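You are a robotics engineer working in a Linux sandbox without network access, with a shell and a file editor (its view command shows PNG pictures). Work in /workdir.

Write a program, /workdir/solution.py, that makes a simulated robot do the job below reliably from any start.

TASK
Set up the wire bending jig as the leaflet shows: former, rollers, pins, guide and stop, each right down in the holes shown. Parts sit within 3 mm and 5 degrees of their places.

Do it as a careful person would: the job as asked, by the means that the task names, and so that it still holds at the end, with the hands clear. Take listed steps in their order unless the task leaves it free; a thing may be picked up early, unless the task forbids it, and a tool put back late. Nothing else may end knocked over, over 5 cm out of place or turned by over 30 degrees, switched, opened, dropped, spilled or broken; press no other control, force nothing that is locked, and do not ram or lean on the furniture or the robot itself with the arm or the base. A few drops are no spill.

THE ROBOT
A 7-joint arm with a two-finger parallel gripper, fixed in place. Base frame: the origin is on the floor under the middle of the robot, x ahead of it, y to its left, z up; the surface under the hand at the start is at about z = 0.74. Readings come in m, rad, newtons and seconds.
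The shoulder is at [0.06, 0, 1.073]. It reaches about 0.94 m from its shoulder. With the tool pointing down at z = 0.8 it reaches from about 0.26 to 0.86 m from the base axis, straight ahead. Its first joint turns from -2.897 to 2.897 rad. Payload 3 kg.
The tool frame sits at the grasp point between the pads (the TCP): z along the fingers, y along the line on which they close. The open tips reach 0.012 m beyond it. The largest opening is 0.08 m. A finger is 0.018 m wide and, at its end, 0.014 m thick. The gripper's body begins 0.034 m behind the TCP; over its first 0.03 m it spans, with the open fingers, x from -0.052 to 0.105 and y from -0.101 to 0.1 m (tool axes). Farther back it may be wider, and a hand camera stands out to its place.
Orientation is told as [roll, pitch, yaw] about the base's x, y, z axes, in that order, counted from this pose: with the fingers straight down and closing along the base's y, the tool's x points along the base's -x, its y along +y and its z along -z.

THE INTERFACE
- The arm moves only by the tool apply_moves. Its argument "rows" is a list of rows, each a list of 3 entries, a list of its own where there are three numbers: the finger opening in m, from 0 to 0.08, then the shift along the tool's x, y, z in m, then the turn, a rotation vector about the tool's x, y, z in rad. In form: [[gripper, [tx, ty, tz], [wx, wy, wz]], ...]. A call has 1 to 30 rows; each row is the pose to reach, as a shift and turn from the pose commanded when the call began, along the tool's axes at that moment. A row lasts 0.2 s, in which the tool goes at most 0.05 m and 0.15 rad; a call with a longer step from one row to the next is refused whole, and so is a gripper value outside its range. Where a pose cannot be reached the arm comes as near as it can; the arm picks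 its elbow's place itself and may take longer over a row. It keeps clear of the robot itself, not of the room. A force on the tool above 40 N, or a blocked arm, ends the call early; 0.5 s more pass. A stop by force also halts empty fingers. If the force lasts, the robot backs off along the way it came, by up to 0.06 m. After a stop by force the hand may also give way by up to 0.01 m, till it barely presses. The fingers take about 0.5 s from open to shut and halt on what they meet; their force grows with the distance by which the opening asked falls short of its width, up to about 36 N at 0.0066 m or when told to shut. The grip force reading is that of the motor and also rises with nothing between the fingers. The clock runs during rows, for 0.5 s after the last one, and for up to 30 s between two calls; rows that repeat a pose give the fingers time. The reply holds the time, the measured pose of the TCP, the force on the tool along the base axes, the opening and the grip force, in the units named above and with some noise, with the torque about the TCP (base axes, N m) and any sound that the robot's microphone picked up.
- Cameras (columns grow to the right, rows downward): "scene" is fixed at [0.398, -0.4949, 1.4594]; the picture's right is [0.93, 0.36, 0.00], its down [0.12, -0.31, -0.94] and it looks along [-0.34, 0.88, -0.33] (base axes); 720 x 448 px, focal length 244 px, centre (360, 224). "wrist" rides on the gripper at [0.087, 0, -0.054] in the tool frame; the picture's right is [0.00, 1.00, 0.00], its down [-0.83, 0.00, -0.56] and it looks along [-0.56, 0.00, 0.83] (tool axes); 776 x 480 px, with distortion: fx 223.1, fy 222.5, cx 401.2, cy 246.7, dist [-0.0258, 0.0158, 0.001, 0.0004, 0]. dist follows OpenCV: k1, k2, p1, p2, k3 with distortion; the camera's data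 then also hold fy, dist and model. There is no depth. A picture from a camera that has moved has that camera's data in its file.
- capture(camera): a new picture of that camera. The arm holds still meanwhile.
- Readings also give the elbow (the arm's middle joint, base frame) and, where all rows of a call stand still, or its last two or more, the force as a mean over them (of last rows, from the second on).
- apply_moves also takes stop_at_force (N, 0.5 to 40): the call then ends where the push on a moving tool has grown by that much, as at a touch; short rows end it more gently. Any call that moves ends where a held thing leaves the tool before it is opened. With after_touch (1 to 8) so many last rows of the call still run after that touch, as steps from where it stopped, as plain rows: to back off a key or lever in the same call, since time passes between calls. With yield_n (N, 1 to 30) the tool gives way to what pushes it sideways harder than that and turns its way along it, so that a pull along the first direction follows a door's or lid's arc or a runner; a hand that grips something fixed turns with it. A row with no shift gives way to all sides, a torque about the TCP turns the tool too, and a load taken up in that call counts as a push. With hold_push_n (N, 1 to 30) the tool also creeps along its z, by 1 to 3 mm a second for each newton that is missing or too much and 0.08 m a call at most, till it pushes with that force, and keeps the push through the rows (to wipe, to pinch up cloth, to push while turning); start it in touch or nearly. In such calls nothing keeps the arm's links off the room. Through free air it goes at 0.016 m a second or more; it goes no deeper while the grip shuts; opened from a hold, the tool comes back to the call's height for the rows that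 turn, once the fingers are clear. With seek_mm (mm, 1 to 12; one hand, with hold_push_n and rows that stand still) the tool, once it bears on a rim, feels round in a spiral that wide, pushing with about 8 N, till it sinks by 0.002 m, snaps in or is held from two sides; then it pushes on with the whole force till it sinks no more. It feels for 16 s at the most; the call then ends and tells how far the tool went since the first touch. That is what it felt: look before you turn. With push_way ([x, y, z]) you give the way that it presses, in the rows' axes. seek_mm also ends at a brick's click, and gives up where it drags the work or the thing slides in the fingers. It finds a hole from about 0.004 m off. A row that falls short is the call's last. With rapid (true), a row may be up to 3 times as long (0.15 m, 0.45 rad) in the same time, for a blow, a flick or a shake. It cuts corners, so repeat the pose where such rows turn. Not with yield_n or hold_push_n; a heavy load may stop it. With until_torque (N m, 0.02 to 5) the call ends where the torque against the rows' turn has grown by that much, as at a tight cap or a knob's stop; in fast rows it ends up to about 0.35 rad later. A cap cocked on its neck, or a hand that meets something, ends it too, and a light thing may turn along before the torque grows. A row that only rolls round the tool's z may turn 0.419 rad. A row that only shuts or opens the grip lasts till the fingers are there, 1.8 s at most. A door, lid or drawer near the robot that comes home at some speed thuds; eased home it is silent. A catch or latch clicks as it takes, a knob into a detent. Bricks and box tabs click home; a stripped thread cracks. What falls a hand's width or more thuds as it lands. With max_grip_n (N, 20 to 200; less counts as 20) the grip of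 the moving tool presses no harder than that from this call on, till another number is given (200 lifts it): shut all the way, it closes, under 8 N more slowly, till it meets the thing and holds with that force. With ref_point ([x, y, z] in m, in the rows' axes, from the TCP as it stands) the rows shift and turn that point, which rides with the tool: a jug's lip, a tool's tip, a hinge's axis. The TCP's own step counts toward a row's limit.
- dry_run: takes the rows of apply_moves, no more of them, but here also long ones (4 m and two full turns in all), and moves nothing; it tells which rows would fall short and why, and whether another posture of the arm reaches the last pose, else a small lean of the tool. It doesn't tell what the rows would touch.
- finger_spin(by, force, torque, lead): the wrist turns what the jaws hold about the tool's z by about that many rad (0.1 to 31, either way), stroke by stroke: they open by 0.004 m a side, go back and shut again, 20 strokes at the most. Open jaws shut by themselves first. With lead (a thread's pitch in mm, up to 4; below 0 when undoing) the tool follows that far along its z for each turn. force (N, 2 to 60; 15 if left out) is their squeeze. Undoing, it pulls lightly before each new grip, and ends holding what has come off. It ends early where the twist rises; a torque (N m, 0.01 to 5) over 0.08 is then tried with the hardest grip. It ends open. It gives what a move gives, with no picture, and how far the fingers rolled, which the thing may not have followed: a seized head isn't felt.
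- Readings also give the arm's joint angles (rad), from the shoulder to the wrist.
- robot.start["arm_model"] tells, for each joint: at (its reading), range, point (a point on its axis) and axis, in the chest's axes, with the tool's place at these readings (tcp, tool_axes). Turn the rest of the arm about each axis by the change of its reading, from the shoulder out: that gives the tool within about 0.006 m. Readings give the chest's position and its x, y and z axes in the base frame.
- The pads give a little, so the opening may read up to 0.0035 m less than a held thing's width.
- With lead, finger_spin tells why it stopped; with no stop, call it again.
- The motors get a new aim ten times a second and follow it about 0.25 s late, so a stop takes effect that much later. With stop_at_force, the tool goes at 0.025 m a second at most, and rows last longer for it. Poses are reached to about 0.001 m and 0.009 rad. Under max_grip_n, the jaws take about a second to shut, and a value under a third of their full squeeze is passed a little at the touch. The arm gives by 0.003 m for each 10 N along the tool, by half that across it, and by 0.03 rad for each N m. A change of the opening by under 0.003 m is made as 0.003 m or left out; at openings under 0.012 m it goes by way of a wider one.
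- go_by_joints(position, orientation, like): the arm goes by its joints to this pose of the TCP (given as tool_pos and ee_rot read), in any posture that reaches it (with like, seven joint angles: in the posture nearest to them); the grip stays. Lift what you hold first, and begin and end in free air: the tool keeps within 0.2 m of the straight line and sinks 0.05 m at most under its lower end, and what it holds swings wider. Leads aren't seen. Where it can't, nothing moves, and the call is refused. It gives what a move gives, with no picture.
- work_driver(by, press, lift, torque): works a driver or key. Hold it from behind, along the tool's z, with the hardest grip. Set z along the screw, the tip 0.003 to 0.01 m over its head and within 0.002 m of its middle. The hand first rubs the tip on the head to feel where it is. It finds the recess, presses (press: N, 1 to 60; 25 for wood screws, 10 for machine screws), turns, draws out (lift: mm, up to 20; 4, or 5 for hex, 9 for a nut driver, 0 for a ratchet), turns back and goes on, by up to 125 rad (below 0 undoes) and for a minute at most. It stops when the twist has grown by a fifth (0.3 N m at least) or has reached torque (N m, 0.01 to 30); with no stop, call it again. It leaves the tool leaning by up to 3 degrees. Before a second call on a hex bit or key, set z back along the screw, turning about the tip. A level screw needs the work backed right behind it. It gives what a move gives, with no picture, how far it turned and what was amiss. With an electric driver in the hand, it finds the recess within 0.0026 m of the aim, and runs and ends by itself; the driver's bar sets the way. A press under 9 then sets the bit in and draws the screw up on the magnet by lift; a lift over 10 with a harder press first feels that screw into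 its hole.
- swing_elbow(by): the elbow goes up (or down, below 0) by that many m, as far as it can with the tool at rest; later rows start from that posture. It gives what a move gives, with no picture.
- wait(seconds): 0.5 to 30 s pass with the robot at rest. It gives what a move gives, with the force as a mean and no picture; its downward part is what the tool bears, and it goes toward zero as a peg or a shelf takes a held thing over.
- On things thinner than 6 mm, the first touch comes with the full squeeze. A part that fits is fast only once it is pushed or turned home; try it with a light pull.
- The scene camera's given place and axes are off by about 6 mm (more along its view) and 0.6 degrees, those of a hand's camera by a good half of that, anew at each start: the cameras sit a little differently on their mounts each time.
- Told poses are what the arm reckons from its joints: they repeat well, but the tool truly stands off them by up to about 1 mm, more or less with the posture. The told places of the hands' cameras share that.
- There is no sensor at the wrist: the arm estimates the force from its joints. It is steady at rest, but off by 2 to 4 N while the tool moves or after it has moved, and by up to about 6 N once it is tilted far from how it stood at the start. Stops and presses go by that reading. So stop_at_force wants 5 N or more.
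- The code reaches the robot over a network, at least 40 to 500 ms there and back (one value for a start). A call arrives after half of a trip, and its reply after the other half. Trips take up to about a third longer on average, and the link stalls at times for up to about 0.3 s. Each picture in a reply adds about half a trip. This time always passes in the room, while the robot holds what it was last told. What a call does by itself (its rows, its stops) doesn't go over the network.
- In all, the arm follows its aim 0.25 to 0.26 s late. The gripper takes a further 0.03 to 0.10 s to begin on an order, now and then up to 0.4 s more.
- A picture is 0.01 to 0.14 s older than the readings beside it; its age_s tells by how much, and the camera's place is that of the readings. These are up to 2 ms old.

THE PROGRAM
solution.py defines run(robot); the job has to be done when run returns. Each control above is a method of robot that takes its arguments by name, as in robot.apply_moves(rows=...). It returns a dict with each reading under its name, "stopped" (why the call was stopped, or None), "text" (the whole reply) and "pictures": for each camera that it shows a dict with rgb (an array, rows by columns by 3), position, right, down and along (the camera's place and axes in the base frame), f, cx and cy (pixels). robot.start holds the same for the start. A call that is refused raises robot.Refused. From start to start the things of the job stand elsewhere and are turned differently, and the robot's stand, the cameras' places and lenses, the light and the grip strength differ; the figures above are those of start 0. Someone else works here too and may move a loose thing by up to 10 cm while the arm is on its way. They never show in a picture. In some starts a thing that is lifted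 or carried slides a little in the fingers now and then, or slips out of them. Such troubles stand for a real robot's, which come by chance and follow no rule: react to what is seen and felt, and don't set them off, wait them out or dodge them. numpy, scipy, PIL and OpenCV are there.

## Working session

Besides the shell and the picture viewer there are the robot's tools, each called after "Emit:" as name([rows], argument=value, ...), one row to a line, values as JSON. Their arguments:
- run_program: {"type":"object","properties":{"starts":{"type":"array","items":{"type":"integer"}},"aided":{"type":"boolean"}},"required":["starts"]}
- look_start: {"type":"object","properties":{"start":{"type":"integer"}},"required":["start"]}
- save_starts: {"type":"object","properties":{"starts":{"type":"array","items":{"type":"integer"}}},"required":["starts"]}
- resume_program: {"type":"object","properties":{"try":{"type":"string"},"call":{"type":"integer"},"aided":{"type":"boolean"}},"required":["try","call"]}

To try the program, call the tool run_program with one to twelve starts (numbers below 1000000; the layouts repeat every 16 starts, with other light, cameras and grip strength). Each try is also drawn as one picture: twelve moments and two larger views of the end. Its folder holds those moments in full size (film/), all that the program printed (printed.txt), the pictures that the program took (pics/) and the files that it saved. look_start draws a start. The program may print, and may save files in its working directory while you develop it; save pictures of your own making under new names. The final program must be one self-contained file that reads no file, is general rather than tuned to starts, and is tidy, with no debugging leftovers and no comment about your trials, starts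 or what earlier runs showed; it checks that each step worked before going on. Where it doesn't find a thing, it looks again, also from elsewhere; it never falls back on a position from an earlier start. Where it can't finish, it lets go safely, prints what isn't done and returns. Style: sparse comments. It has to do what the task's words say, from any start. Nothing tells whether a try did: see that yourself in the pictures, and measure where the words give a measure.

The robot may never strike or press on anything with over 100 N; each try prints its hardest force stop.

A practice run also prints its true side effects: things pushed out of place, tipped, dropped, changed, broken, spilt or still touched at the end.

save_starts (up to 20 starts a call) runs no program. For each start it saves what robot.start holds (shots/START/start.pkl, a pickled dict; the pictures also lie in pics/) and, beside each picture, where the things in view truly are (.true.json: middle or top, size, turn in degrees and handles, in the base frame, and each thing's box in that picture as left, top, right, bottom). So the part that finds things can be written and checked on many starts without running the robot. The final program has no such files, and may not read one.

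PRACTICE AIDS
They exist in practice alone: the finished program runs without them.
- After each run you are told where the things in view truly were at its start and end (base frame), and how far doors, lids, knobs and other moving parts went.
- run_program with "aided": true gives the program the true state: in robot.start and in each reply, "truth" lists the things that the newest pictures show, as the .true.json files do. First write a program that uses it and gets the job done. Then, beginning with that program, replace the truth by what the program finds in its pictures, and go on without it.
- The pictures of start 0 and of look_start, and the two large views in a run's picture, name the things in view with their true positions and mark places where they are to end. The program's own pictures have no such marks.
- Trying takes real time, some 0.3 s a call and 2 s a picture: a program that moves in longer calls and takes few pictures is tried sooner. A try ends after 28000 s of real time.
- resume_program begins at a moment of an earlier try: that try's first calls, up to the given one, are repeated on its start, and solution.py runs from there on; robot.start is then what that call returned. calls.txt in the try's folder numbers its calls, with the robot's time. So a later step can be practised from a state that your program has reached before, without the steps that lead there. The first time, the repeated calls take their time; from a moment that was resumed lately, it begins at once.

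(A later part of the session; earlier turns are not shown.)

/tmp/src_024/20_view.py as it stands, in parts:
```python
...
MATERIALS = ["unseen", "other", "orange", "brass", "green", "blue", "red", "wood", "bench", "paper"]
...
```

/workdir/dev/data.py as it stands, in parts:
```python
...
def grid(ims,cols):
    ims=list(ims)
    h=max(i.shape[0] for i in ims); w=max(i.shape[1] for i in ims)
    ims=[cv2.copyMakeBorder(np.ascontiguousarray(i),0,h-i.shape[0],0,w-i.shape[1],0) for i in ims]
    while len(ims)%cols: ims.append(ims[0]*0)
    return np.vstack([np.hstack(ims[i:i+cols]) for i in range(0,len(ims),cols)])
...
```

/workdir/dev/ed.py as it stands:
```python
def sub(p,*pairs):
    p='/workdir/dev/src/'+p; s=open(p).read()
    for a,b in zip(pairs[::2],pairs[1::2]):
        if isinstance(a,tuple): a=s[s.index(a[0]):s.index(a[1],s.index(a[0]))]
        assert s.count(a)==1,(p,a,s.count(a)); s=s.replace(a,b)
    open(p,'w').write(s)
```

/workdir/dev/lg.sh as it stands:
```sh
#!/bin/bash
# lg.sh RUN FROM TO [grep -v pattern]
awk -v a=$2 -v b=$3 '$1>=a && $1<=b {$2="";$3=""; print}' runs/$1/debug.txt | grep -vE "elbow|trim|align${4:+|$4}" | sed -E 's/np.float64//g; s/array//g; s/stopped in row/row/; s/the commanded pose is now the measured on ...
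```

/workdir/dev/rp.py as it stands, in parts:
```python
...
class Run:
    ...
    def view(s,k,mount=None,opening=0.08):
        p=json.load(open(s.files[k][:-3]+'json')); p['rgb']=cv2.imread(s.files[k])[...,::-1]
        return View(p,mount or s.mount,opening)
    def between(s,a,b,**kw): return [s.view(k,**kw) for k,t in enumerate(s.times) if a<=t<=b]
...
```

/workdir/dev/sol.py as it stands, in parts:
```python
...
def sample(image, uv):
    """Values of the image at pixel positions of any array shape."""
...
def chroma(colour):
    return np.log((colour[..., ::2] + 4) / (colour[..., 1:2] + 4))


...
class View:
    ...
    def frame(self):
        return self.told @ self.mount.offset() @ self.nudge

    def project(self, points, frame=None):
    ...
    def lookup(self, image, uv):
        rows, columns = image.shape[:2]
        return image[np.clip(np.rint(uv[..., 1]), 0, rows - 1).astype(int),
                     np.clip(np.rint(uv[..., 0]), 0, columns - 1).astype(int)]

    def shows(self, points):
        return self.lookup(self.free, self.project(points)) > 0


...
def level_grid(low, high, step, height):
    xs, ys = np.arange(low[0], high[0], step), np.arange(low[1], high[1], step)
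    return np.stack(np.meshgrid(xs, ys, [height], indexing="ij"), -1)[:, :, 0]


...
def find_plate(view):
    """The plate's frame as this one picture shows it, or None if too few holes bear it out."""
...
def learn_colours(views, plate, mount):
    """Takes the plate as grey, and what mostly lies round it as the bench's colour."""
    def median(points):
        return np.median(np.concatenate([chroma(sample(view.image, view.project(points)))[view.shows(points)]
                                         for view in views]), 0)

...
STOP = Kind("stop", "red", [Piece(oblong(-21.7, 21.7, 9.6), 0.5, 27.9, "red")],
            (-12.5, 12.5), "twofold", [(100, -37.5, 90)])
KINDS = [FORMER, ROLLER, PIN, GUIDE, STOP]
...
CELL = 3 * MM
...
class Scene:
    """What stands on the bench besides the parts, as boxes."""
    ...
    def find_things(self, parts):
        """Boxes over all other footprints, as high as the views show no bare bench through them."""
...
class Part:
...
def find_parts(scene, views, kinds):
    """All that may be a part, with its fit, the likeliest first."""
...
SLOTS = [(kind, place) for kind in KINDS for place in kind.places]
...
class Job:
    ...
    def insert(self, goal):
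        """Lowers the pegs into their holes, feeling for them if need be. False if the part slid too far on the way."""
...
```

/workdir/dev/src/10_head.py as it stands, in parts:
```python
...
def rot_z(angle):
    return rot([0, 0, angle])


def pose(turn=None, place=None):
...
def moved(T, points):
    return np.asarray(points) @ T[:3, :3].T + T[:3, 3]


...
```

View /workdir/runs/028_start68/film.png

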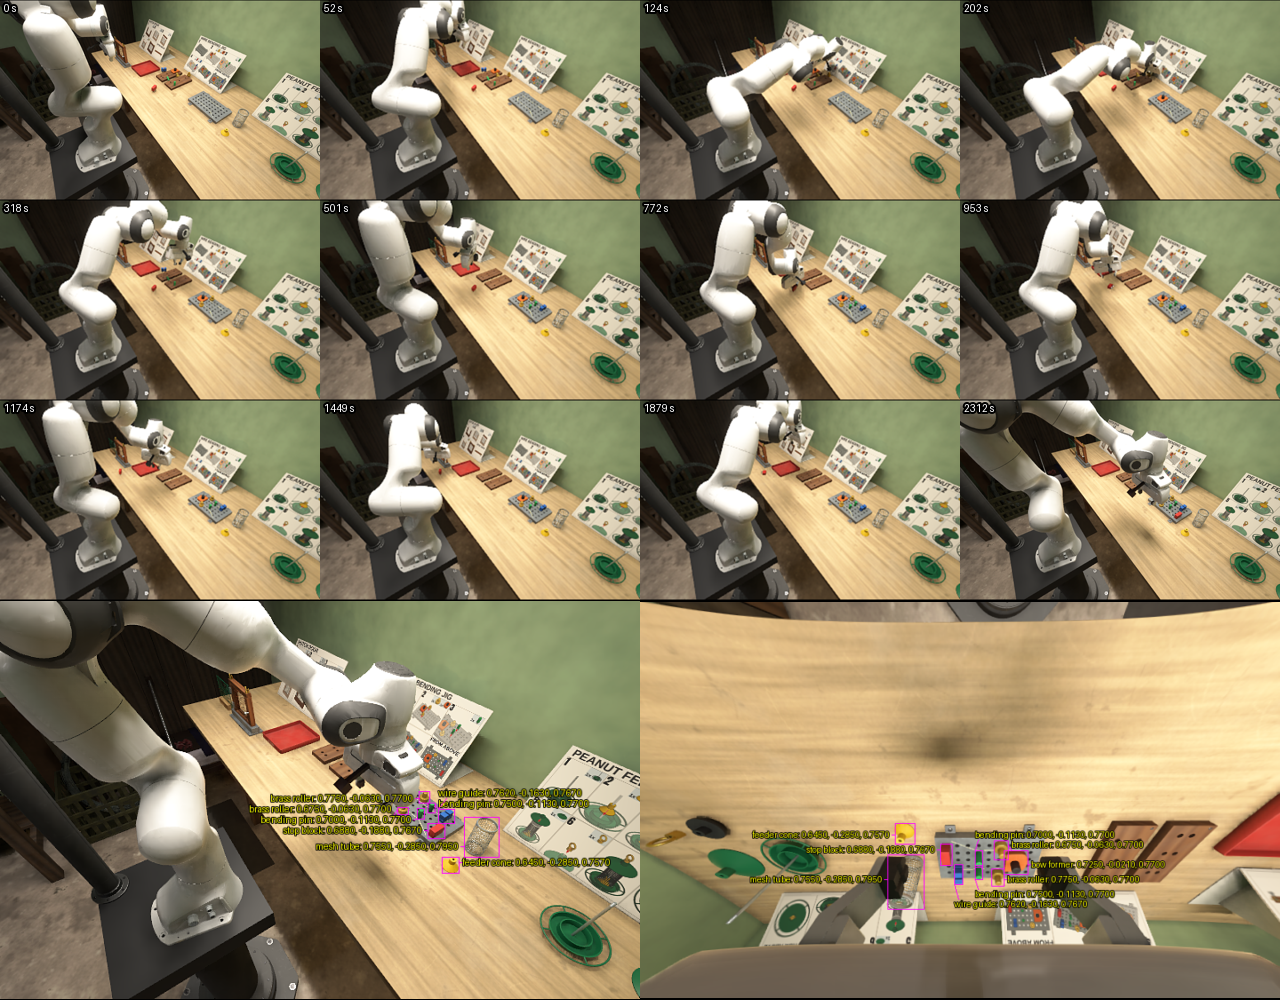

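```bash
cd /workdir && W=220 dev/lg.sh 028_start68 60 130; echo ...; W=220 dev/lg.sh 028_start68 470 570; echo ...;  W=220 dev/lg.sh 028_start68 1110 1300 sight
```

```text
60.8 sight former [0.771 0.358 0.771] fit 0.75
60.8 sight former [0.82 0.37 0.762] fit 0.75
60.8 sight roller [0.643 -0.281 0.755] fit 0.37
60.8 sight roller [0.767 0.297 0.761] fit 0.92
60.8 sight roller [0.848 0.25 0.763] fit 0.89
60.8 sight roller [0.628 -0.259 0.774] fit 0.28
60.8 sight pin [0.673 0.304 0.764] fit 0.91
60.8 sight pin [0.664 0.209 0.778] fit 0.90
60.8 sight pin [0.774 -0.522 0.754] fit 0.11
60.8 sight pin [0.685 0.288 0.746] fit 0.91
60.8 sight guide [0.718 0.427 0.768] fit 0.87
60.8 sight stop [0.509 0.258 0.768] fit 0.87
85.4 examine former fit 0.74 (([785.033, 356.142, 758.2 ]), 'tilt 0.0')
85.4 survey [('roller', [0.765, 0.301, 0.765], 35), ('pin', [0.673, 0.304, 0.763], 51), ('pin', [0.665, 0.209, 0.775], 0), ('roller', [0.846, 0.25, 0.771], 0), ('guide', [0.718, 0.427, 0.768], 0), ('stop', [0.511, 0.257,
103.0 WOUND [2.009 0.787 -1.361 2.471 0.305 0.78 1.721] [0.466 0.168 0.885]
125.3 examine former fit 0.94 (([784.793, 356.24 , 758.735]), 'tilt 0.0')
125.3 PLAN former picks cost 0.40 (0, 24, 12.6, 'round', 21.6, 0) z [0. 0.342 -0.94 ] goal [0.725 -0.025 0.76 ] tilt 0 True z [-0. 0.342 -0.94 ]
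...
478.0 hand score 2.68 fit 0.96 [-0.009 0.159 4.219] [-0. -0. 0.] width 43.8
483.4 hand score 2.76 fit 0.96 [-0.023 0.088 0.008] [-0. -0. 0.001] width 43.8
490.2 off ((0.007486337067388235), (0.005753769445123276)) row 17: the force on the tool
490.2 insert guide row 17: the force o [-0.129 0.079 -0.339] [-0.9, 3.0, 1.1]
493.7 sits guide agree 0.91 fit 0.99 [-0.141 -0.026 -0.335] tilt 0.1
500.7 lag ((0.003670530151063004), (0.007080048932147841)) [0.447 0.073 0.115 2.321 -0.003 0.747 1.417] t: 500.7 tool_pos: [0.4949, 0.2756, 0.9501] ee_rot: [0.001, 0.007, -0.852] ft_force: [-0.6, -0.6, -2.3] torque: [-0.
502.4 off ((0.003783917121722165), (0.007080048932147841)) None
511.0 examine stop fit 0.94 (([510.758, 257.245, 754.082]), 'tilt 0.0')
511.0 RETRY the stop could not be gripped where it lay
543.2 sight stop [0.51 0.258 0.768] fit 0.87
543.2 survey [('stop', [0.511, 0.257, 0.767], 0)]
564.5 examine stop fit 0.94 (([511.012, 257.318, 754.146]), 'tilt 0.0')
564.5 RETRY the stop could not be gripped where it lay
...
1110.5 lag ((0.0030299435393912424), (0.004379919930701447)) [1.255 1.101 0.084 1.251 -1.093 1.41 -0.757] t: 1110.5 tool_pos: [0.3866, 0.6066, 0.7723] ee_rot: [0.004, 1.049, 2.625] ft_force: [2.0, 1.0, 0.4] torque: [-0.3
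1112.1 off ((0.0030299435393912424), (0.004379919930701447)) None
1112.1 laid [-0.617 0.262 -0.045] [2.2, 0.9, 0.4]
1134.5 examine stop fit 0.97 (([393.061, 603.076, 754.235]), 'tilt 0.0')
1134.5 PLAN stop picks cost 20.41 (0, 18, 0, 'y', 19.2, 0) z [0. -0. -1.] goal [0.393 0.603 0.753] tilt 0 False z [0. 0. -1.]
1144.9 lag ((0.002785460521956881), (0.005182589678987263)) [1.25 0.726 -0.25 1.63 0.234 0.812 1.333] t: 1144.9 tool_pos: [0.4117, 0.593, 0.8445] ee_rot: [0.003, 0.004, -0.434] ft_force: [1.2, 0.7, 1.0] mean force: [1.15
1146.6 off ((0.002785460521956881), (0.005182589678987263)) None
1150.7 last look agree 0.97 fit 0.98 [-0.228 0.022 -0.002]
1156.9 closed None width 20.0/19.2 21.0 [1.8, 1.1, 0.4] [-0.53 -0.004 -0.534]
1159.6 hand score 2.65 fit 0.96 [-0.031 0.185 0.642] [0. 0. -0.001] width 20.0
1165.5 off ((0.003935808646724418), (0.006698537466065509)) row 19: the force on the tool
1165.5 laid [0.508 0.371 0.885] [-1.3, 0.7, -3.0]
1211.2 sits former agree 0.44 fit 0.72 [-0.301 0.271 -0.059] tilt 0.6
1211.2 sits roller agree 0.71 fit 0.91 [-0.022 -0.176 -0.792] tilt 0.3
1211.2 sits roller agree 0.53 fit 0.78 [-0.063 0.137 -0.85 ] tilt 0.1
1211.2 sits pin agree 0.95 fit 0.98 [-0.063 0.071 -0.015] tilt 0.2
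1211.2 sits pin agree 0.89 fit 0.96 [-0.254 -0.126 -0.168] tilt 0.2
1211.2 sits guide agree 0.92 fit 0.96 [-0.245 0.101 -0.255] tilt 0.2
1238.4 examine stop fit 0.98 (([393.661, 603.549, 754.272]), 'tilt 0.0')
1238.4 PLAN stop picks cost 2.05 (0, 18, 0, 'y', 19.2, 0) z [0. 0. -1.] goal [0.393 0.603 0.753] tilt 0 False z [0. 0. -1.]
1252.5 last look agree 0.98 fit 0.97 [-0.345 0.062 -0.012]
1258.6 closed None width 20.0/19.2 21.2 [1.8, -0.4, 0.4] [0.382 0.283 0.239]
1261.3 hand score 2.61 fit 0.97 [-0.039 0.195 0.51 ] [0. 0. -0.001] width 20.0
1267.1 off ((0.004113016272672679), (0.0026410207747626264)) row 19: the force on the tool
1267.1 laid [0.218 0.733 1.041] [0.8, 0.1, -3.1]
1292.6 examine stop fit 0.98 (([393.114, 604.112, 754.273]), 'tilt 0.0')
1292.6 PLAN stop picks cost 4.09 (0, 18, 0, 'y', 19.2, 0) z [0. -0. -1.] goal [0.393 0.603 0.753] tilt 0 False z [0. 0. -1.]
```

```bash
cd /workdir && cat > dev/z4.py <<'E'
from rp import *
np.set_printoptions(precision=3,suppress=True)
r=Run('028_start68')
print([t for t in r.times if t<130]); print([t for t in r.times if 480<t<580])
E
python dev/z4.py; ls dev/*.py | xargs grep -l "def draw\|def plot\|polylines" | head -20
```

```text
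[0.1, 5.5, 12.6, 16.1, 19.5, 23.0, 40.5, 43.0, 46.5, 50.1, 52.2, 54.1, 56.2, 58.5, 61.0, 72.8, 75.7, 85.6, 109.9, 113.0, 125.5]
[483.6, 493.9, 504.2, 507.0, 511.1, 523.0, 525.6, 528.9, 532.4, 534.4, 536.2, 538.9, 541.0, 543.4, 553.4, 560.4, 564.7, 577.4, 579.9]
dev/data.py
dev/debug.py
dev/sol.py
dev/t13.py
dev/t19.py
dev/t21.py
dev/w29.py
dev/w4.py
```

```bash
cd /workdir && cat > dev/z4.py <<'E'
from rp import *
np.set_printoptions(precision=3,suppress=True)
r=Run('028_start68')
def show(sc,name):
    H,W=sc.grid.shape[:2]
    im=np.zeros((H,W,3),np.uint8); im[sc.bare]=(90,130,160); im[sc.covered]=(255,255,255)
    im[(sc.share['paper']>0.4)]=(200,200,255)
    S=2; im=cv2.resize(im,None,fx=S,fy=S,interpolation=0)
    for boxes,c in ((sc.blocks,(0,255,0)),(sc.leaflets,(255,0,0)),(sc.trays,(0,0,255)),(sc.things,(0,255,255))):
        for b in boxes:
            P=moved(b.frame,np.array(list(itertools.product((-1,1),repeat=3)))*b.half)
            uv=((P-sc.grid[0,0])[:,1::-1]/CELL*S).astype(np.int32)
            cv2.polylines(im,[cv2.convexHull(uv)],True,c,1)
    for b in sc.leaflets+sc.things+sc.trays+[sc.wall]: print(name,b.frame[:3,3],b.half,'top %.3f'%b.top)
    return im[::-1,::-1]
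ims=[]
for a,b in ((40,62),(522,544)):
    sc=Scene(r.plate,r.between(a,b))
    parts=[Part(STOP,pose(rot_z(np.radians(-154)),[0.511,0.257,0.754]))]+[Part(k,r.plate@p) for k,p in SLOTS[:6]]
    sc.find_things(parts); ims.append(show(sc,a))
cv2.imwrite('v/z4.png',np.vstack(ims))
E
python dev/z4.py
```

```text
40 [0.612 0.786 0.831] [0.085 0.135 0.155] top 1.008
40 [0.93  0.74  0.831] [0.085 0.182 0.155] top 1.008
40 [ 1.045 -0.48   0.831] [0.085 0.213 0.155] top 1.008
40 [1.047 0.162 0.831] [0.085 0.213 0.155] top 1.008
40 [ 0.496 -0.205  0.861] [0.026 0.116 0.121] top 0.981
40 [0.557 0.118 0.837] [0.075 0.112 0.097] top 0.935
40 [0.522 0.336 0.807] [0.029 0.054 0.068] top 0.875
40 [ 0.561 -0.164  0.803] [0.116 0.042 0.064] top 0.867
40 [ 0.645 -0.285  0.781] [0.027 0.027 0.041] top 0.822
40 [ 0.729 -0.592  0.806] [0.071 0.079 0.066] top 0.872
40 [ 0.763 -0.736  0.8  ] [0.053 0.066 0.06 ] top 0.860
40 [0.732 0.43  0.795] [0.03  0.022 0.055] top 0.851
40 [ 0.76  -0.293  0.935] [0.032 0.043 0.195] top 1.130
40 [0.855 0.251 0.935] [0.019 0.018 0.195] top 1.130
40 [1.029 0.819 0.935] [0.084 0.042 0.195] top 1.130
40 [0.615 0.561 0.753] [0.09  0.105 0.014] top 0.767
40 [1.539 0.    1.   ] [0.461 2.    1.   ] top 2.000
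522 [0.612 0.786 0.831] [0.085 0.135 0.155] top 1.008
522 [0.929 0.739 0.831] [0.085 0.181 0.155] top 1.008
522 [ 1.044 -0.479  0.831] [0.085 0.215 0.155] top 1.008
522 [1.047 0.164 0.831] [0.085 0.215 0.155] top 1.008
522 [ 0.486 -0.071  0.792] [0.023 0.016 0.052] top 0.845
522 [ 0.493 -0.213  0.811] [0.045 0.019 0.071] top 0.882
522 [0.529 0.141 0.811] [0.077 0.063 0.071] top 0.882
522 [0.525 0.33  0.815] [0.042 0.024 0.075] top 0.890
522 [ 0.557 -0.225  0.796] [0.032 0.016 0.056] top 0.852
522 [ 0.559 -0.167  0.8  ] [0.026 0.019 0.06 ] top 0.860
522 [ 0.59  -0.216  0.781] [0.024 0.013 0.041] top 0.822
522 [ 0.645 -0.285  0.781] [0.027 0.027 0.041] top 0.822
522 [ 0.74  -0.588  0.807] [0.07  0.08  0.068] top 0.875
522 [ 0.764 -0.739  0.796] [0.054 0.07  0.056] top 0.852
522 [ 0.764 -0.292  0.935] [0.03  0.044 0.195] top 1.130
522 [1.029 0.821 0.935] [0.083 0.042 0.195] top 1.130
522 [0.615 0.561 0.753] [0.105 0.09  0.014] top 0.767
522 [1.539 0.    1.   ] [0.461 2.    1.   ] top 2.000
```

View /workdir/v/z4.png

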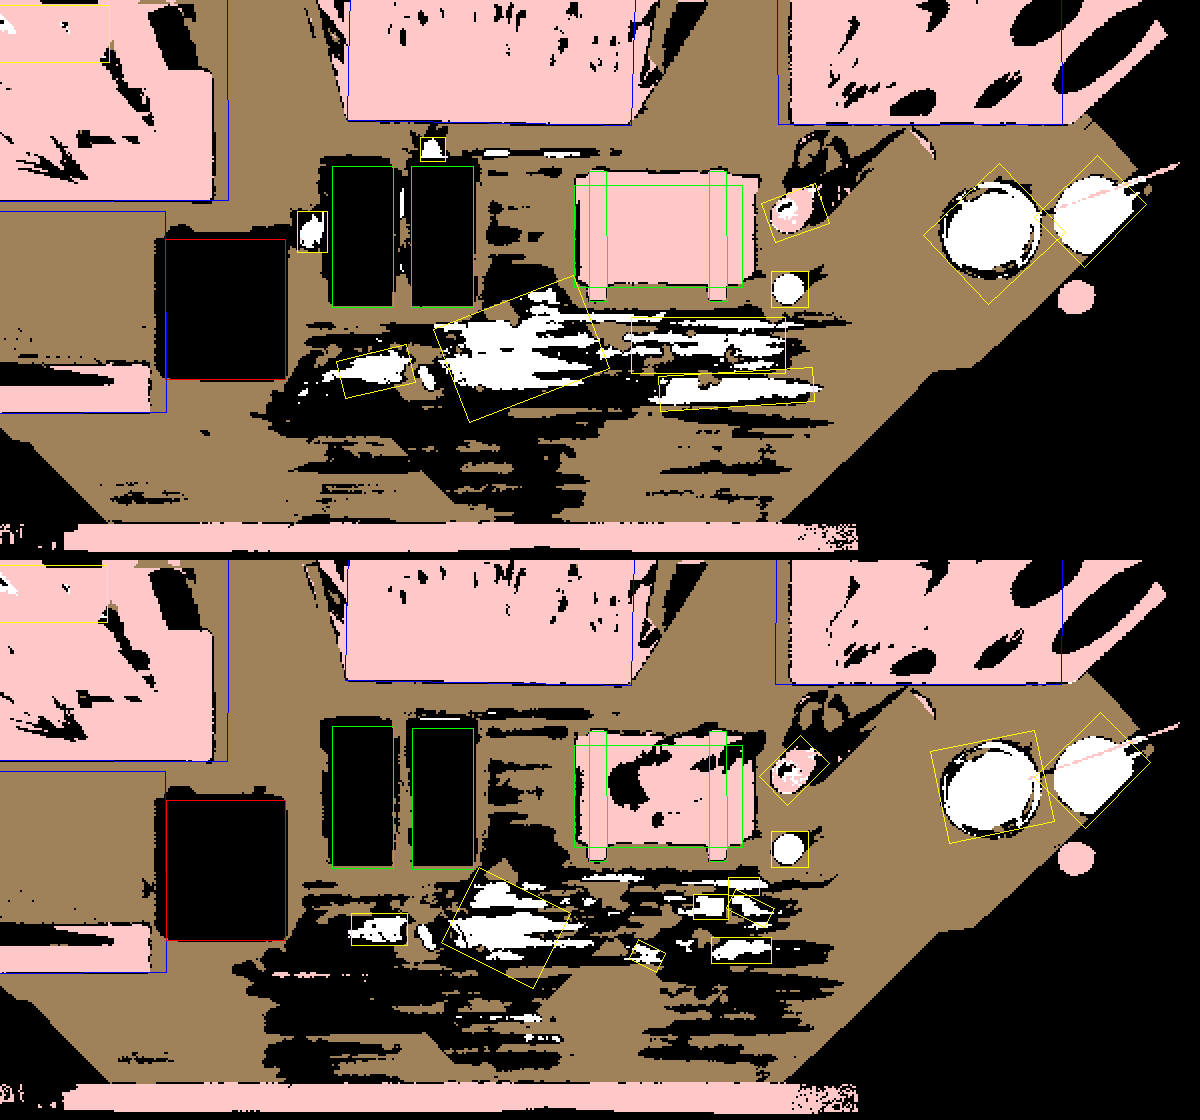

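```bash
cd /workdir && cat dev/src/20_view.py; grep -n "def learn_colours" -A32 dev/src/30_plate.py; cat > dev/z5.py <<'E'
from rp import *
np.set_printoptions(precision=3,suppress=True)
r=Run(sys.argv[1])
print(r.mount.grey,r.mount.bench,MATERIALS)
pal=np.random.default_rng(1).integers(0,255,(len(MATERIALS),3)).astype(np.uint8); pal[MATERIALS.index('bench')]=(90,130,160); pal[0]=0
rows=[]
for v in [r.view(int(k)) for k in sys.argv[2:]]:
    rows.append(np.hstack([v.rgb[...,::-1],pal[v.labels]]))
leg=np.zeros((24,rows[0].shape[1],3),np.uint8)
for k,m in enumerate(MATERIALS): leg[:,k*120:k*120+120]=pal[k]; cv2.putText(leg,str(m),(k*120+4,17),0,0.5,(255,255,255),1)
cv2.imwrite('v/z5.png',np.vstack(rows+[leg]))
E
python dev/z5.py 028_start68 7 13
```

```text
# ---------------------------------------------------------------- cameras

MATERIALS = ["unseen", "other", "orange", "brass", "green", "blue", "red", "wood", "bench", "paper"]


def sample(image, uv):
    """Values of the image at pixel positions of any array shape."""
    flat = np.asarray(uv, np.float32).reshape(-1, 2)
    count = len(flat)
    grid = np.zeros((max(1, math.ceil(count / 1024)) * 1024, 2), np.float32)
    grid[:count] = np.clip(flat, -50, 5000)
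    out = cv2.remap(image, grid.reshape(-1, 1024, 2), None, cv2.INTER_LINEAR, borderMode=cv2.BORDER_REPLICATE)
    return out.reshape((-1,) + image.shape[2:])[:count].reshape(np.shape(uv)[:-1] + image.shape[2:])


def chroma(colour):
    return np.log((colour[..., ::2] + 4) / (colour[..., 1:2] + 4))


def ramp(value, zero, one):
    return np.clip((value - zero) / (one - zero), 0, 1)


class Mount:
    """The hand camera: its told place on the tool, how far it truly sits off that, its colour cast."""

    def __init__(self, told):
        self.told = told
        self.grey = np.zeros(2, np.float32)
        self.bench = np.zeros(2, np.float32)
        self.error = np.zeros(6)
        self.doubt = 6 * MM
        self.masks = {}

    def offset(self):
        return pose(rot(self.error[3:]), self.error[:3])

    def settle(self, error):
        self.error, self.doubt, self.masks = error, 1.2 * MM, {}


def camera_frame(picture):
    u, _, vt = np.linalg.svd(np.array([picture["right"], picture["down"], picture["along"]], float).T)
    return pose(u @ vt, picture["position"])


class View:
    def __init__(self, picture, mount, opening):
        self.rgb = np.ascontiguousarray(picture["rgb"][..., :3])
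        self.image = self.rgb.astype(np.float32)
        self.told = camera_frame(picture)
        self.mount, self.opening = mount, opening
        self.tool = self.told @ inverse(mount.told)
        self.focal = np.array([picture["f"], picture.get("fy", picture["f"])], float)
        self.centre = np.array([picture["cx"], picture["cy"]], float)
        self.dist = np.array(picture.get("dist", np.zeros(5)), float)
        self.nudge = np.eye(4)
        self.colours = self.classed = None

    @property
    def frame(self):
        return self.told @ self.mount.offset() @ self.nudge

    def project(self, points, frame=None):
        local = moved(inverse(self.frame if frame is None else frame), points)
        depth = np.maximum(local[..., 2], 1e-3)
        x, y = np.clip(local[..., 0] / depth, -3, 3), np.clip(local[..., 1] / depth, -3, 3)
        k1, k2, p1, p2, k3 = self.dist
        r = x * x + y * y
        gain = 1 + r * (k1 + r * (k2 + r * k3))
        u = x * gain + 2 * p1 * x * y + p2 * (r + 2 * x * x)
        v = y * gain + p1 * (r + 2 * y * y) + 2 * p2 * x * y
        return np.stack([u, v], -1) * self.focal + self.centre

    def rays(self, uv):
        matrix = np.array([[self.focal[0], 0, self.centre[0]], [0, self.focal[1], self.centre[1]], [0, 0, 1]])
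        flat = cv2.undistortPoints(np.asarray(uv, float).reshape(-1, 1, 2), matrix, self.dist)[:, 0]
        return unit(np.column_stack([flat, np.ones(len(flat))])) @ self.frame[:3, :3].T

    @property
    def free(self):
        """Pixels that the hand does not cover."""
        key = round(self.opening / (2 * MM))
        if key not in self.mount.masks:
            rows, columns = self.rgb.shape[:2]
            uv = np.stack(np.meshgrid(np.arange(0, columns, 2) + 0.5, np.arange(0, rows, 2) + 0.5), -1)
            eye = self.frame[:3, 3]
            ends = eye + 0.3 * self.rays(uv)
            covered = np.zeros(len(ends), bool)
            for box in finger_boxes(self.opening) + PALM:
                covered |= box.placed(self.tool).cuts(eye, ends, self.mount.doubt + MM)
            free = cv2.resize((~covered).reshape(uv.shape[:2]).astype(np.uint8), (columns, rows),
                              interpolation=cv2.INTER_NEAREST)
            free[:3], free[-3:], free[:, :3], free[:, -3:] = 0, 0, 0, 0
            self.mount.masks[key] = free
        return self.mount.masks[key]

    def colour(self, name):
        """How much each pixel looks like that material, from 0 to 1."""
        if self.colours is None:
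            smooth = cv2.GaussianBlur(self.image, (0, 0), 0.8)
            red, blue = np.moveaxis(chroma(smooth) - self.mount.grey, -1, 0)
            off_red, off_blue = red - self.mount.bench[0], blue - self.mount.bench[1]
            hue = -blue / np.maximum(red, 0.05)
            shade, dark = ramp(smooth[..., 1], 100, 50), ramp(smooth[..., 1], 60, 35)
            veil = cv2.GaussianBlur(off_blue - off_red, (0, 0), 1.5)
            found = {
                "orange": ramp(red - 0.06 * shade, 0.46, 0.6) * ramp(hue, 0.45, 0.65) * ramp(hue, 2.4, 1.9),
                "brass": ramp(blue + 0.14 * shade, -0.44, -0.68) * ramp(hue, 1.75, 2.35) * ramp(red, 0.02, 0.14),
                "green": ramp(red, -0.12, -0.36) * ramp(blue, -0.1, -0.3),
                "blue": ramp(blue - red, 0.2 - 0.08 * dark, 0.55 - 0.25 * dark) * ramp(blue + 0.05 * dark, -0.02, 0.12),
                "red": ramp(red, 0.45, 0.68) * ramp(hue, 0.65, 0.45),
                "wood": ramp(off_red, 0.05, 0.11) * ramp(red, 0.56, 0.46) * ramp(hue, 2.3, 1.7) * ramp(hue, 0.3, 0.45),
                "bench": (ramp(np.abs(off_red), 0.085, 0.055) * ramp(veil, 0.09, 0.04)
                          * ramp(off_blue + 0.12 * shade, -0.36, -0.24)),
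                "paper": ramp(np.hypot(red - 0.05, blue + 0.04), 0.15, 0.09),
            }
            self.colours = {key: (255 * value).astype(np.uint8) for key, value in found.items()}
        return self.colours[name]

    @property
    def labels(self):
        """Each pixel's material as its number in MATERIALS."""
        if self.classed is None:
            levels = np.array([np.full_like(self.free, 110)] + [self.colour(name) for name in MATERIALS[2:]])
            self.classed = (levels.argmax(0) + 1).astype(np.uint8) * self.free
        return self.classed

    def lookup(self, image, uv):
        rows, columns = image.shape[:2]
        return image[np.clip(np.rint(uv[..., 1]), 0, rows - 1).astype(int),
                     np.clip(np.rint(uv[..., 0]), 0, columns - 1).astype(int)]

    def shows(self, points):
        return self.lookup(self.free, self.project(points)) > 0
152:def learn_colours(views, plate, mount):
153-    """Takes the plate as grey, and what mostly lies round it as the bench's colour."""
154-    def median(points):
155-        return np.median(np.concatenate([chroma(sample(view.image, view.project(points)))[view.shows(points)]
156-                                         for view in views]), 0)
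157-
158-    around = level_grid([-0.15, -0.15], [0.15, 0.1], 5 * MM, -PLATE_THICKNESS).reshape(-1, 3)
159-    around = around[(np.abs(around[:, 0]) > 0.135) | (np.abs(around[:, 1]) > 0.09)]
160-    mount.grey = median(moved(plate, HOLES + [PITCH / 2, PITCH / 2, 0]))
161-    mount.bench = median(moved(plate, around)) - mount.grey
[-0.002 -0.064] [ 0.168 -0.248] ['unseen', 'other', 'orange', 'brass', 'green', 'blue', 'red', 'wood', 'bench', 'paper']
```

View /workdir/v/z5.png

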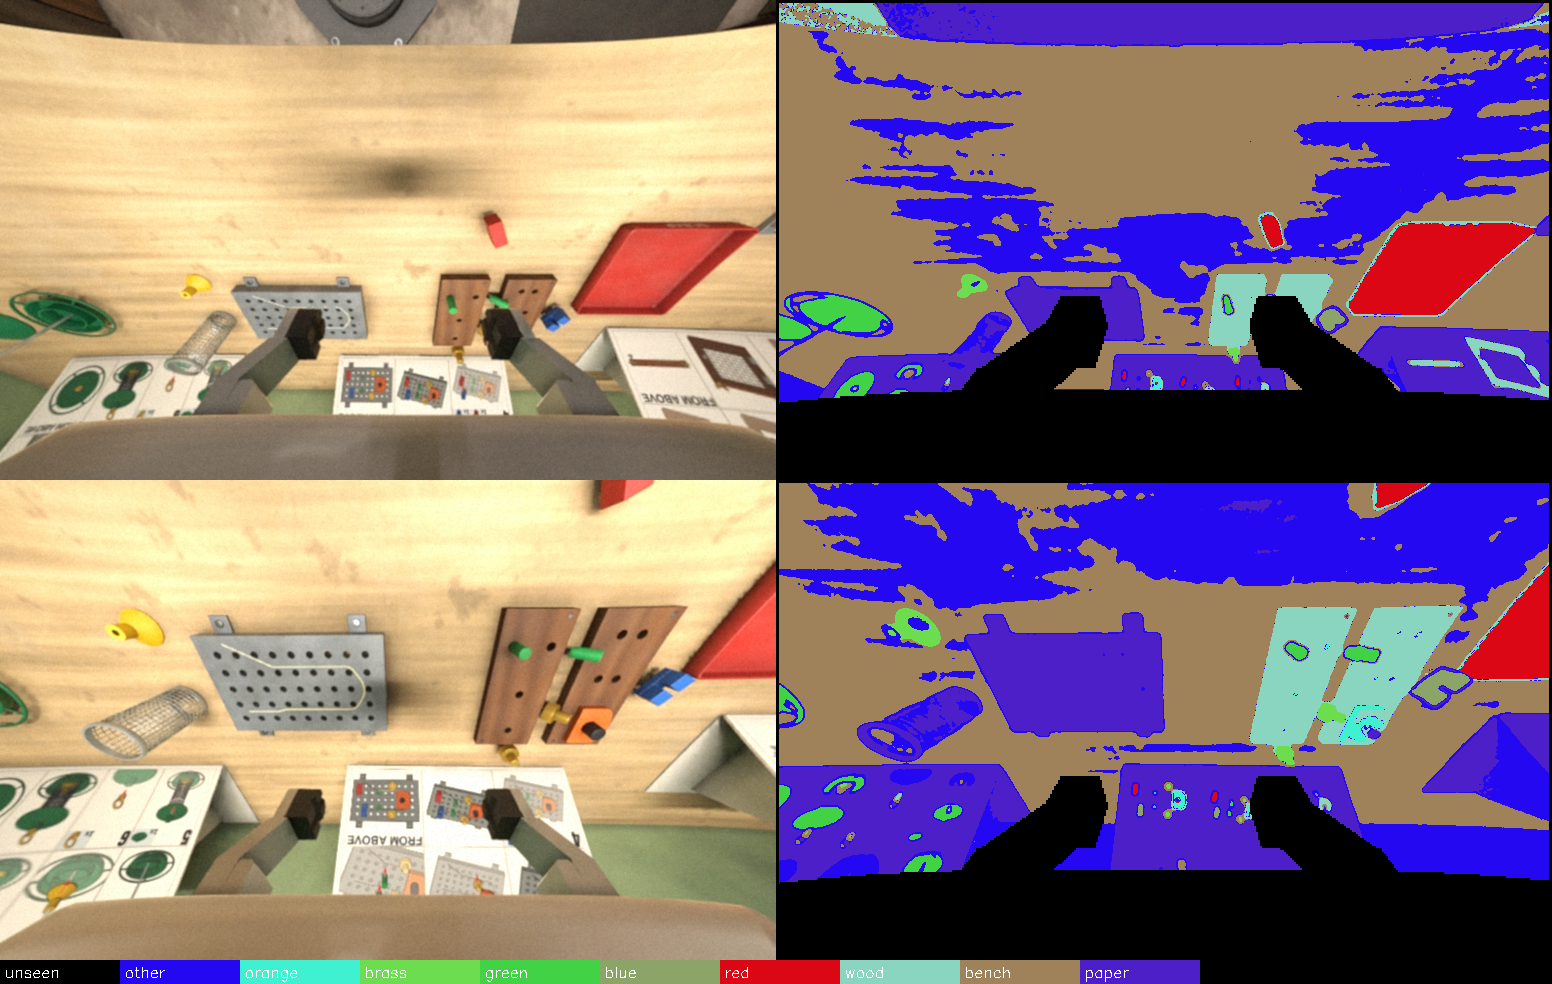

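```bash
cd /workdir && cat > dev/z6.py <<'E'
from rp import *
np.set_printoptions(precision=3,suppress=True,linewidth=200)
r=Run('028_start68')
P=level_grid([0.33,-0.25],[0.6,0.15],0.003,r.plate[2,3]-0.02).reshape(-1,3)
px=np.concatenate([sample(cv2.GaussianBlur(v.image,(0,0),0.8),v.project(P))[v.shows(P)] for v in r.between(40,62)])
for lo in range(100,256,10):
    k=(px[:,2]>=lo)&(px[:,2]<lo+10)
    if k.sum()>30:
        c=chroma(px[k])-r.mount.grey-r.mount.bench
        print(lo,k.sum(),np.median(px[k],0),np.percentile(c[:,0],[5,50,95]),np.percentile(c[:,1],[5,50,95]))
seen=set()
for d in sorted(glob.glob('runs/01[789]_*')+glob.glob('runs/02[0-4]_*')):
    try: r=Run(d[5:])
    except Exception as e: print(d,'skip'); continue
    vs=r.between(36,66)[:9]
    P=level_grid([0.33,-0.25],[0.55,0.15],0.005,r.plate[2,3]-0.02).reshape(-1,3)
    px=np.concatenate([sample(v.image,v.project(P))[v.shows(P)] for v in vs])
    lb=np.concatenate([v.lookup(v.labels,v.project(P))[v.shows(P)] for v in vs])
    print(d[5:],'bench',r.mount.bench,'grey',r.mount.grey,'median',np.median(px,0).round(),'clipR %.2f G %.2f'%((px[:,0]>250).mean(),(px[:,1]>250).mean()),'labelled %.2f'%(lb==8).mean(),flush=True)
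E
python dev/z6.py
```

```text
100 551 [181.349 151.826 106.044] [-0.002  0.008  0.019] [-0.056 -0.038 -0.018]
110 1052 [194.194 163.062 115.315] [-0.007  0.007  0.018] [-0.046 -0.028 -0.   ]
120 863 [210.294 175.49  124.496] [-0.006  0.011  0.02 ] [-0.038 -0.023  0.004]
130 906 [226.266 188.857 135.58 ] [0.003 0.012 0.019] [-0.028 -0.014  0.01 ]
140 2310 [239.895 201.442 146.113] [-0.005  0.005  0.014] [-0.018 -0.004  0.017]
150 5010 [249.915 213.51  156.082] [-0.029 -0.011  0.003] [-0.011  0.004  0.022]
160 12622 [253.831 225.237 165.832] [-0.073 -0.049 -0.024] [-0.002  0.011  0.025]
170 17678 [254.204 235.411 174.792] [-0.114 -0.092 -0.068] [0.008 0.02  0.034]
180 7753 [254.385 244.288 183.419] [-0.15  -0.127 -0.108] [0.019 0.032 0.047]
190 2026 [254.461 252.698 193.202] [-0.167 -0.16  -0.143] [0.037 0.051 0.072]
200 239 [254.404 254.338 202.591] [-0.17  -0.166 -0.164] [0.077 0.089 0.113]
017_start32 bench [ 0.186 -0.279] grey [-0.019 -0.044] median [208. 175. 127.] clipR 0.03 G 0.00 labelled 0.89
017_start33 bench [ 0.199 -0.279] grey [ 0.011 -0.118] median [133. 107.  70.] clipR 0.00 G 0.00 labelled 0.99
017_start34 bench [ 0.188 -0.283] grey [-0.036  0.019] median [155. 133. 101.] clipR 0.00 G 0.00 labelled 0.86
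017_start35 bench [ 0.2   -0.292] grey [-0.042 -0.063] median [138. 118.  81.] clipR 0.00 G 0.00 labelled 0.93
017_start37 bench [ 0.182 -0.266] grey [ 0.003 -0.099] median [240. 198. 137.] clipR 0.34 G 0.00 labelled 0.92
017_start40 bench [ 0.183 -0.276] grey [ 0.015 -0.052] median [207. 169. 121.] clipR 0.00 G 0.00 labelled 0.92
017_start41 bench [ 0.186 -0.278] grey [-0.073 -0.008] median [196. 174. 130.] clipR 0.00 G 0.00 labelled 0.99
017_start42 bench [ 0.193 -0.286] grey [-0.038 -0.007] median [181. 155. 114.] clipR 0.00 G 0.00 labelled 1.00
017_start43 bench [ 0.186 -0.274] grey [-0.014 -0.103] median [186. 155. 105.] clipR 0.00 G 0.00 labelled 0.89
017_start46 bench [ 0.18  -0.279] grey [ 0.005 -0.002] median [211. 174. 131.] clipR 0.00 G 0.00 labelled 1.00
018_start36 bench [ 0.192 -0.271] grey [-0.055 -0.04 ] median [206. 179. 131.] clipR 0.00 G 0.00 labelled 1.00
018_start38 bench [ 0.183 -0.277] grey [-0.022 -0.069] median [245. 208. 147.] clipR 0.39 G 0.00 labelled 0.85
018_start39 bench [ 0.19  -0.281] grey [-0.047 -0.029] median [187. 161. 117.] clipR 0.00 G 0.00 labelled 0.93
018_start44 bench [ 0.183 -0.278] grey [ 0.029 -0.092] median [198. 160. 110.] clipR 0.00 G 0.00 labelled 0.87
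018_start45 bench [ 0.205 -0.273] grey [-0.061  0.013] median [155. 135. 102.] clipR 0.00 G 0.00 labelled 0.98
018_start47 bench [ 0.196 -0.279] grey [-0.066 -0.01 ] median [172. 151. 112.] clipR 0.00 G 0.00 labelled 0.98
018_start49 bench [ 0.198 -0.277] grey [-0.055 -0.014] median [171. 148. 110.] clipR 0.00 G 0.00 labelled 0.98
018_start53 bench [ 0.193 -0.272] grey [-0.074 -0.023] median [169. 149. 111.] clipR 0.00 G 0.00 labelled 0.97
018_start58 bench [ 0.199 -0.285] grey [-0.075  0.002] median [156. 138. 103.] clipR 0.00 G 0.00 labelled 1.00
018_start62 bench [ 0.196 -0.288] grey [-0.02  -0.057] median [170. 143.  99.] clipR 0.00 G 0.00 labelled 0.99
019_start48 bench [ 0.203 -0.279] grey [-0.012 -0.075] median [161. 133.  92.] clipR 0.00 G 0.00 labelled 0.90
019_start50 bench [ 0.195 -0.277] grey [-0.039 -0.031] median [161. 138. 100.] clipR 0.00 G 0.00 labelled 0.88
019_start51 bench [ 0.194 -0.279] grey [-0.083 -0.016] median [170. 152. 113.] clipR 0.00 G 0.00 labelled 0.94
019_start52 bench [ 0.193 -0.278] grey [-0.009 -0.033] median [166. 138. 100.] clipR 0.00 G 0.00 labelled 1.00
019_start54 bench [ 0.199 -0.282] grey [-0.006 -0.097] median [168. 138.  92.] clipR 0.00 G 0.00 labelled 0.96
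019_start55 bench [ 0.198 -0.284] grey [-0.073 -0.024] median [177. 156. 115.] clipR 0.00 G 0.00 labelled 0.88
019_start56 bench [ 0.194 -0.27 ] grey [-0.    -0.053] median [174. 144. 103.] clipR 0.00 G 0.00 labelled 0.88
019_start57 bench [ 0.2  -0.28] grey [ 0.001 -0.072] median [171. 140.  97.] clipR 0.00 G 0.00 labelled 0.98
019_start59 bench [ 0.184 -0.268] grey [ 0.063 -0.1  ] median [194. 150. 104.] clipR 0.07 G 0.00 labelled 0.85
019_start60 bench [ 0.187 -0.272] grey [-0.003 -0.026] median [200. 166. 123.] clipR 0.00 G 0.00 labelled 0.90
019_start61 bench [ 0.198 -0.295] grey [-0.009 -0.067] median [125. 103.  70.] clipR 0.00 G 0.00 labelled 0.98
019_start63 bench [ 0.201 -0.279] grey [-0.064 -0.012] median [165. 144. 106.] clipR 0.00 G 0.00 labelled 0.98
020_start0 bench [ 0.203 -0.277] grey [-0.17  0.08] median [147. 143. 117.] clipR 0.00 G 0.00 labelled 0.92
020_start4 bench [ 0.195 -0.277] grey [ 0.013 -0.111] median [190. 154. 102.] clipR 0.00 G 0.00 labelled 1.00
021_start1 bench [ 0.193 -0.259] grey [-0.042 -0.058] median [200. 171. 124.] clipR 0.00 G 0.00 labelled 0.98
021_start12 bench [ 0.189 -0.283] grey [ 0.011 -0.048] median [175. 143. 103.] clipR 0.00 G 0.00 labelled 0.85
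021_start15 bench [ 0.198 -0.276] grey [-0.004 -0.08 ] median [163. 134.  92.] clipR 0.00 G 0.00 labelled 0.97
021_start4 bench [ 0.195 -0.278] grey [ 0.013 -0.11 ] median [191. 155. 103.] clipR 0.00 G 0.00 labelled 1.00
021_start7 bench [ 0.204 -0.276] grey [ 0.015 -0.05 ] median [140. 111.  79.] clipR 0.00 G 0.00 labelled 0.93
021_start9 bench [ 0.199 -0.286] grey [-0.024 -0.063] median [154. 130.  90.] clipR 0.00 G 0.00 labelled 0.98
022_start0 bench [ 0.203 -0.275] grey [-0.169  0.077] median [147. 143. 117.] clipR 0.00 G 0.00 labelled 0.92
022_start10 bench [ 0.192 -0.277] grey [ 0.007 -0.03 ] median [173. 141. 103.] clipR 0.00 G 0.00 labelled 1.00
022_start11 bench [ 0.195 -0.268] grey [-0.035 -0.041] median [179. 151. 110.] clipR 0.00 G 0.00 labelled 0.87
022_start13 bench [ 0.198 -0.282] grey [-0.062 -0.031] median [175. 153. 110.] clipR 0.00 G 0.00 labelled 0.98
022_start14 bench [ 0.187 -0.289] grey [ 0.001 -0.075] median [196. 162. 112.] clipR 0.00 G 0.00 labelled 0.99
022_start2 bench [ 0.19  -0.284] grey [-0.033 -0.109] median [161. 137.  91.] clipR 0.00 G 0.00 labelled 0.87
022_start3 bench [ 0.19  -0.271] grey [-0.033 -0.055] median [188. 160. 115.] clipR 0.00 G 0.00 labelled 0.96
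022_start5 bench [ 0.192 -0.27 ] grey [-0.026 -0.025] median [192. 162. 119.] clipR 0.00 G 0.00 labelled 0.98
022_start6 bench [ 0.193 -0.282] grey [-0.012 -0.079] median [171. 142.  98.] clipR 0.00 G 0.00 labelled 0.94
022_start8 bench [ 0.195 -0.28 ] grey [ 0.006 -0.093] median [176. 144.  99.] clipR 0.00 G 0.00 labelled 0.88
023_start0 bench [ 0.203 -0.278] grey [-0.17   0.081] median [147. 143. 116.] clipR 0.00 G 0.00 labelled 0.92
023_start1 bench [ 0.192 -0.262] grey [-0.042 -0.055] median [207. 178. 130.] clipR 0.00 G 0.00 labelled 0.97
023_start10 bench [ 0.193 -0.275] grey [ 0.006 -0.031] median [169. 138. 100.] clipR 0.00 G 0.00 labelled 1.00
023_start11 bench [ 0.197 -0.269] grey [-0.037 -0.039] median [175. 149. 108.] clipR 0.00 G 0.00 labelled 0.87
023_start13 bench [ 0.198 -0.282] grey [-0.062 -0.032] median [177. 154. 111.] clipR 0.00 G 0.00 labelled 0.98
023_start5 bench [ 0.191 -0.269] grey [-0.025 -0.025] median [191. 161. 118.] clipR 0.00 G 0.00 labelled 0.98
024_start64 bench [ 0.199 -0.282] grey [-0.09  0.  ] median [182. 163. 123.] clipR 0.00 G 0.00 labelled 0.91
024_start65 bench [ 0.187 -0.274] grey [-0.018 -0.055] median [188. 158. 113.] clipR 0.00 G 0.00 labelled 0.98
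024_start66 bench [ 0.18  -0.253] grey [-0.008 -0.037] median [236. 198. 147.] clipR 0.31 G 0.00 labelled 0.75
024_start67 bench [ 0.189 -0.282] grey [ 0.017 -0.122] median [152. 123.  82.] clipR 0.00 G 0.00 labelled 0.92
024_start68 bench [ 0.169 -0.246] grey [-0.003 -0.066] median [254. 231. 170.] clipR 0.75 G 0.06 labelled 0.38
024_start69 bench [ 0.197 -0.285] grey [ 0.038 -0.084] median [159. 126.  86.] clipR 0.00 G 0.00 labelled 0.98
024_start70 bench [ 0.19  -0.263] grey [ 0.013 -0.053] median [185. 150. 109.] clipR 0.00 G 0.00 labelled 0.96
024_start71 bench [ 0.193 -0.274] grey [-0.007 -0.091] median [185. 153. 105.] clipR 0.00 G 0.00 labelled 0.92
024_start72 bench [ 0.182 -0.265] grey [-0.023 -0.062] median [198. 168. 121.] clipR 0.00 G 0.00 labelled 0.91
024_start73 bench [ 0.194 -0.278] grey [-0.024 -0.021] median [171. 144. 106.] clipR 0.00 G 0.00 labelled 0.99
024_start74 bench [ 0.196 -0.279] grey [ 0.003 -0.05 ] median [164. 134.  95.] clipR 0.00 G 0.00 labelled 1.00
024_start75 bench [ 0.195 -0.268] grey [-0.058  0.007] median [170. 148. 113.] clipR 0.00 G 0.00 labelled 0.87
```

```bash
cd /workdir && cp dev/sol.py /tmp/sol_before_glare.py && python - <<'E'
import sys; sys.path.insert(0,'dev')
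from ed import sub
sub('20_view.py',
'''"bench", "paper"]

''','''"bench", "paper"]
CLIPPED = 249

''',
'''            off_red, off_blue = red''','''            # Glare clips red first, and so makes warm colours look paler than they are.
            glare = (smooth[..., 0] > CLIPPED) & (blue < -0.12)
            red[glare] = np.maximum(red[glare], self.mount.bench[0])
            blue[glare] = np.minimum(blue[glare], self.mount.bench[1])
            off_red, off_blue = red''')
sub('30_plate.py',
'''        return np.median(np.concatenate([chroma(sample(view.image, view.project(points)))[view.shows(points)]
                                         for view in views]), 0)
''','''        colours = np.concatenate([sample(view.image, view.project(points))[view.shows(points)] for view in views])
        return np.median(chroma(colours[colours[:, 0] <= max(CLIPPED, np.percentile(colours[:, 0], 10))]), 0)
''')
E
bash dev/build.sh; cat > dev/z7.py <<'E'
from rp import *
np.set_printoptions(precision=3,suppress=True,linewidth=200)
def gained(v,g):
    v.rgb=np.clip(v.image*g,0,255).astype(np.uint8); v.image=v.rgb.astype(np.float32); return v
for name,g in [a.split(':') for a in sys.argv[1:]]:
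    g=float(g); r=Run(name)
    caps=r.times; t0=[float(l.split()[0]) for l in open(r.dir+'/debug.txt') if ' found ' in l][0]; t1=[float(l.split()[0]) for l in open(r.dir+'/debug.txt') if ' sight ' in l][0]
    cal=[gained(v,g) for v in r.between(0,t0+0.5)[-4:]]
    found=[find_plate(v) for v in cal]
    learn_colours(cal,r.plate,r.mount)
    vs=[gained(v,g) for v in r.between(t0+1,t1+0.5)]
    sc=Scene(r.plate,vs); fp=find_parts(sc,vs,KINDS)
    parts=[]
    for p,f in fp:
        if f>0.6 and sum(q.kind is p.kind for q in parts)<len(p.kind.places) and all(np.linalg.norm(q.centre-p.centre)>0.012 for q in parts): parts.append(p); p.fit=f
    sc.find_things(parts)
    print(name,g,'plate',sum(f is not None for f in found),'bench',r.mount.bench,'bare',sc.bare.sum(),'racks',len(sc.blocks)-3,'leaf',len(sc.leaflets),'trays',len(sc.trays),'things',[tuple(b.frame[:2,3].round(2).tolist()) for b in sc.things],'|',' '.join('%s %.2f'%(p.kind.name[0],p.fit) for p in parts),flush=True)
E
python dev/z7.py 028_start68:1 028_start68:1.1 028_start68:1.2 024_start66:1 024_start66:1.25 > /tmp/a.txt & python dev/z7.py 018_start38:1 018_start38:1.2 017_start37:1 017_start37:1.25 019_start61:1 019_start61:0.75 > /tmp/b.txt; wait; cat /tmp/a.txt /tmp/b.txt; python dev/z5.py 028_start68 7 13
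```

```text
028_start68 1.0 plate 4 bench [ 0.177 -0.25 ] bare 77363 racks 2 leaf 4 trays 1 things [(0.64, -0.29), (0.74, -0.59), (0.76, -0.74), (0.77, -0.29), (0.91, -0.71), (1.03, 0.82)] | p 0.91 r 0.90 p 0.90 r 0.89 g 0.87 s 0.87 f 0.76
028_start68 1.1 plate 4 bench [ 0.178 -0.256] bare 76755 racks 2 leaf 4 trays 1 things [(0.64, -0.29), (0.73, -0.59), (0.76, -0.74), (0.77, -0.29), (0.91, -0.71), (1.03, 0.82)] | r 0.92 p 0.91 p 0.91 r 0.90 g 0.87 s 0.77
028_start68 1.2 plate 4 bench [ 0.174 -0.255] bare 67053 racks 2 leaf 4 trays 1 things [(0.49, -0.21), (0.52, 0.15), (0.52, 0.33), (0.56, -0.23), (0.56, -0.17), (0.57, 0.16), (0.64, -0.29), (0.73, -0.59), (0.76, -0.74), (0.77, -0.29), (0.91, -0.71), (1.03, 0.82)] | p 0.91 r 0.91 p 0.89 g 0.87 r 0.86 s 0.64
024_start66 1.0 plate 4 bench [ 0.182 -0.253] bare 62377 racks 2 leaf 4 trays 1 things [(0.4, 0.57), (0.54, -0.49), (0.64, -0.78), (0.66, -0.49), (0.8, 0.86), (0.93, 0.73)] | g 0.97 s 0.94 f 0.92 p 0.89 p 0.86 r 0.85 r 0.84
024_start66 1.25 plate 4 bench [ 0.178 -0.256] bare 60811 racks 2 leaf 4 trays 1 things [(0.4, 0.57), (0.54, -0.49), (0.64, -0.78), (0.66, -0.49), (0.8, 0.86), (0.94, 0.73)] | g 0.96 s 0.94 p 0.89 r 0.84 p 0.83 r 0.81 f 0.71
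018_start38 1.0 plate 4 bench [ 0.183 -0.278] bare 62338 racks 2 leaf 3 trays 1 things [(0.4, 0.76), (0.54, -0.29), (0.64, -0.58), (0.66, -0.29), (0.84, -0.75), (0.93, 0.82)] | p 0.97 f 0.92 r 0.92 r 0.91 s 0.91 g 0.89 p 0.83
018_start38 1.2 plate 4 bench [ 0.186 -0.275] bare 62424 racks 2 leaf 3 trays 1 things [(0.4, 0.76), (0.54, -0.29), (0.64, -0.58), (0.66, -0.3), (0.84, -0.75), (0.93, 0.82)] | p 0.97 r 0.93 r 0.92 s 0.91 g 0.88 p 0.83 f 0.74
[-0.002 -0.064] [ 0.168 -0.248] ['unseen', 'other', 'orange', 'brass', 'green', 'blue', 'red', 'wood', 'bench', 'paper']Traceback (most recent call last):
  File "/workdir/dev/z7.py", line 7, in <module>
    caps=r.times; t0=[float(l.split()[0]) for l in open(r.dir+'/debug.txt') if ' found ' in l][0]; t1=[float(l.split()[0]) for l in open(r.dir+'/debug.txt') if ' sight ' in l][0]
                     ~~~~~~~~~~~~~~~~~~~~~~~~~~~~~~~~~~~~~~~~~~~~~~~~~~~~~~~~~~~~~~~~~~~~~~~~~^^^
IndexError: list index out of range
```

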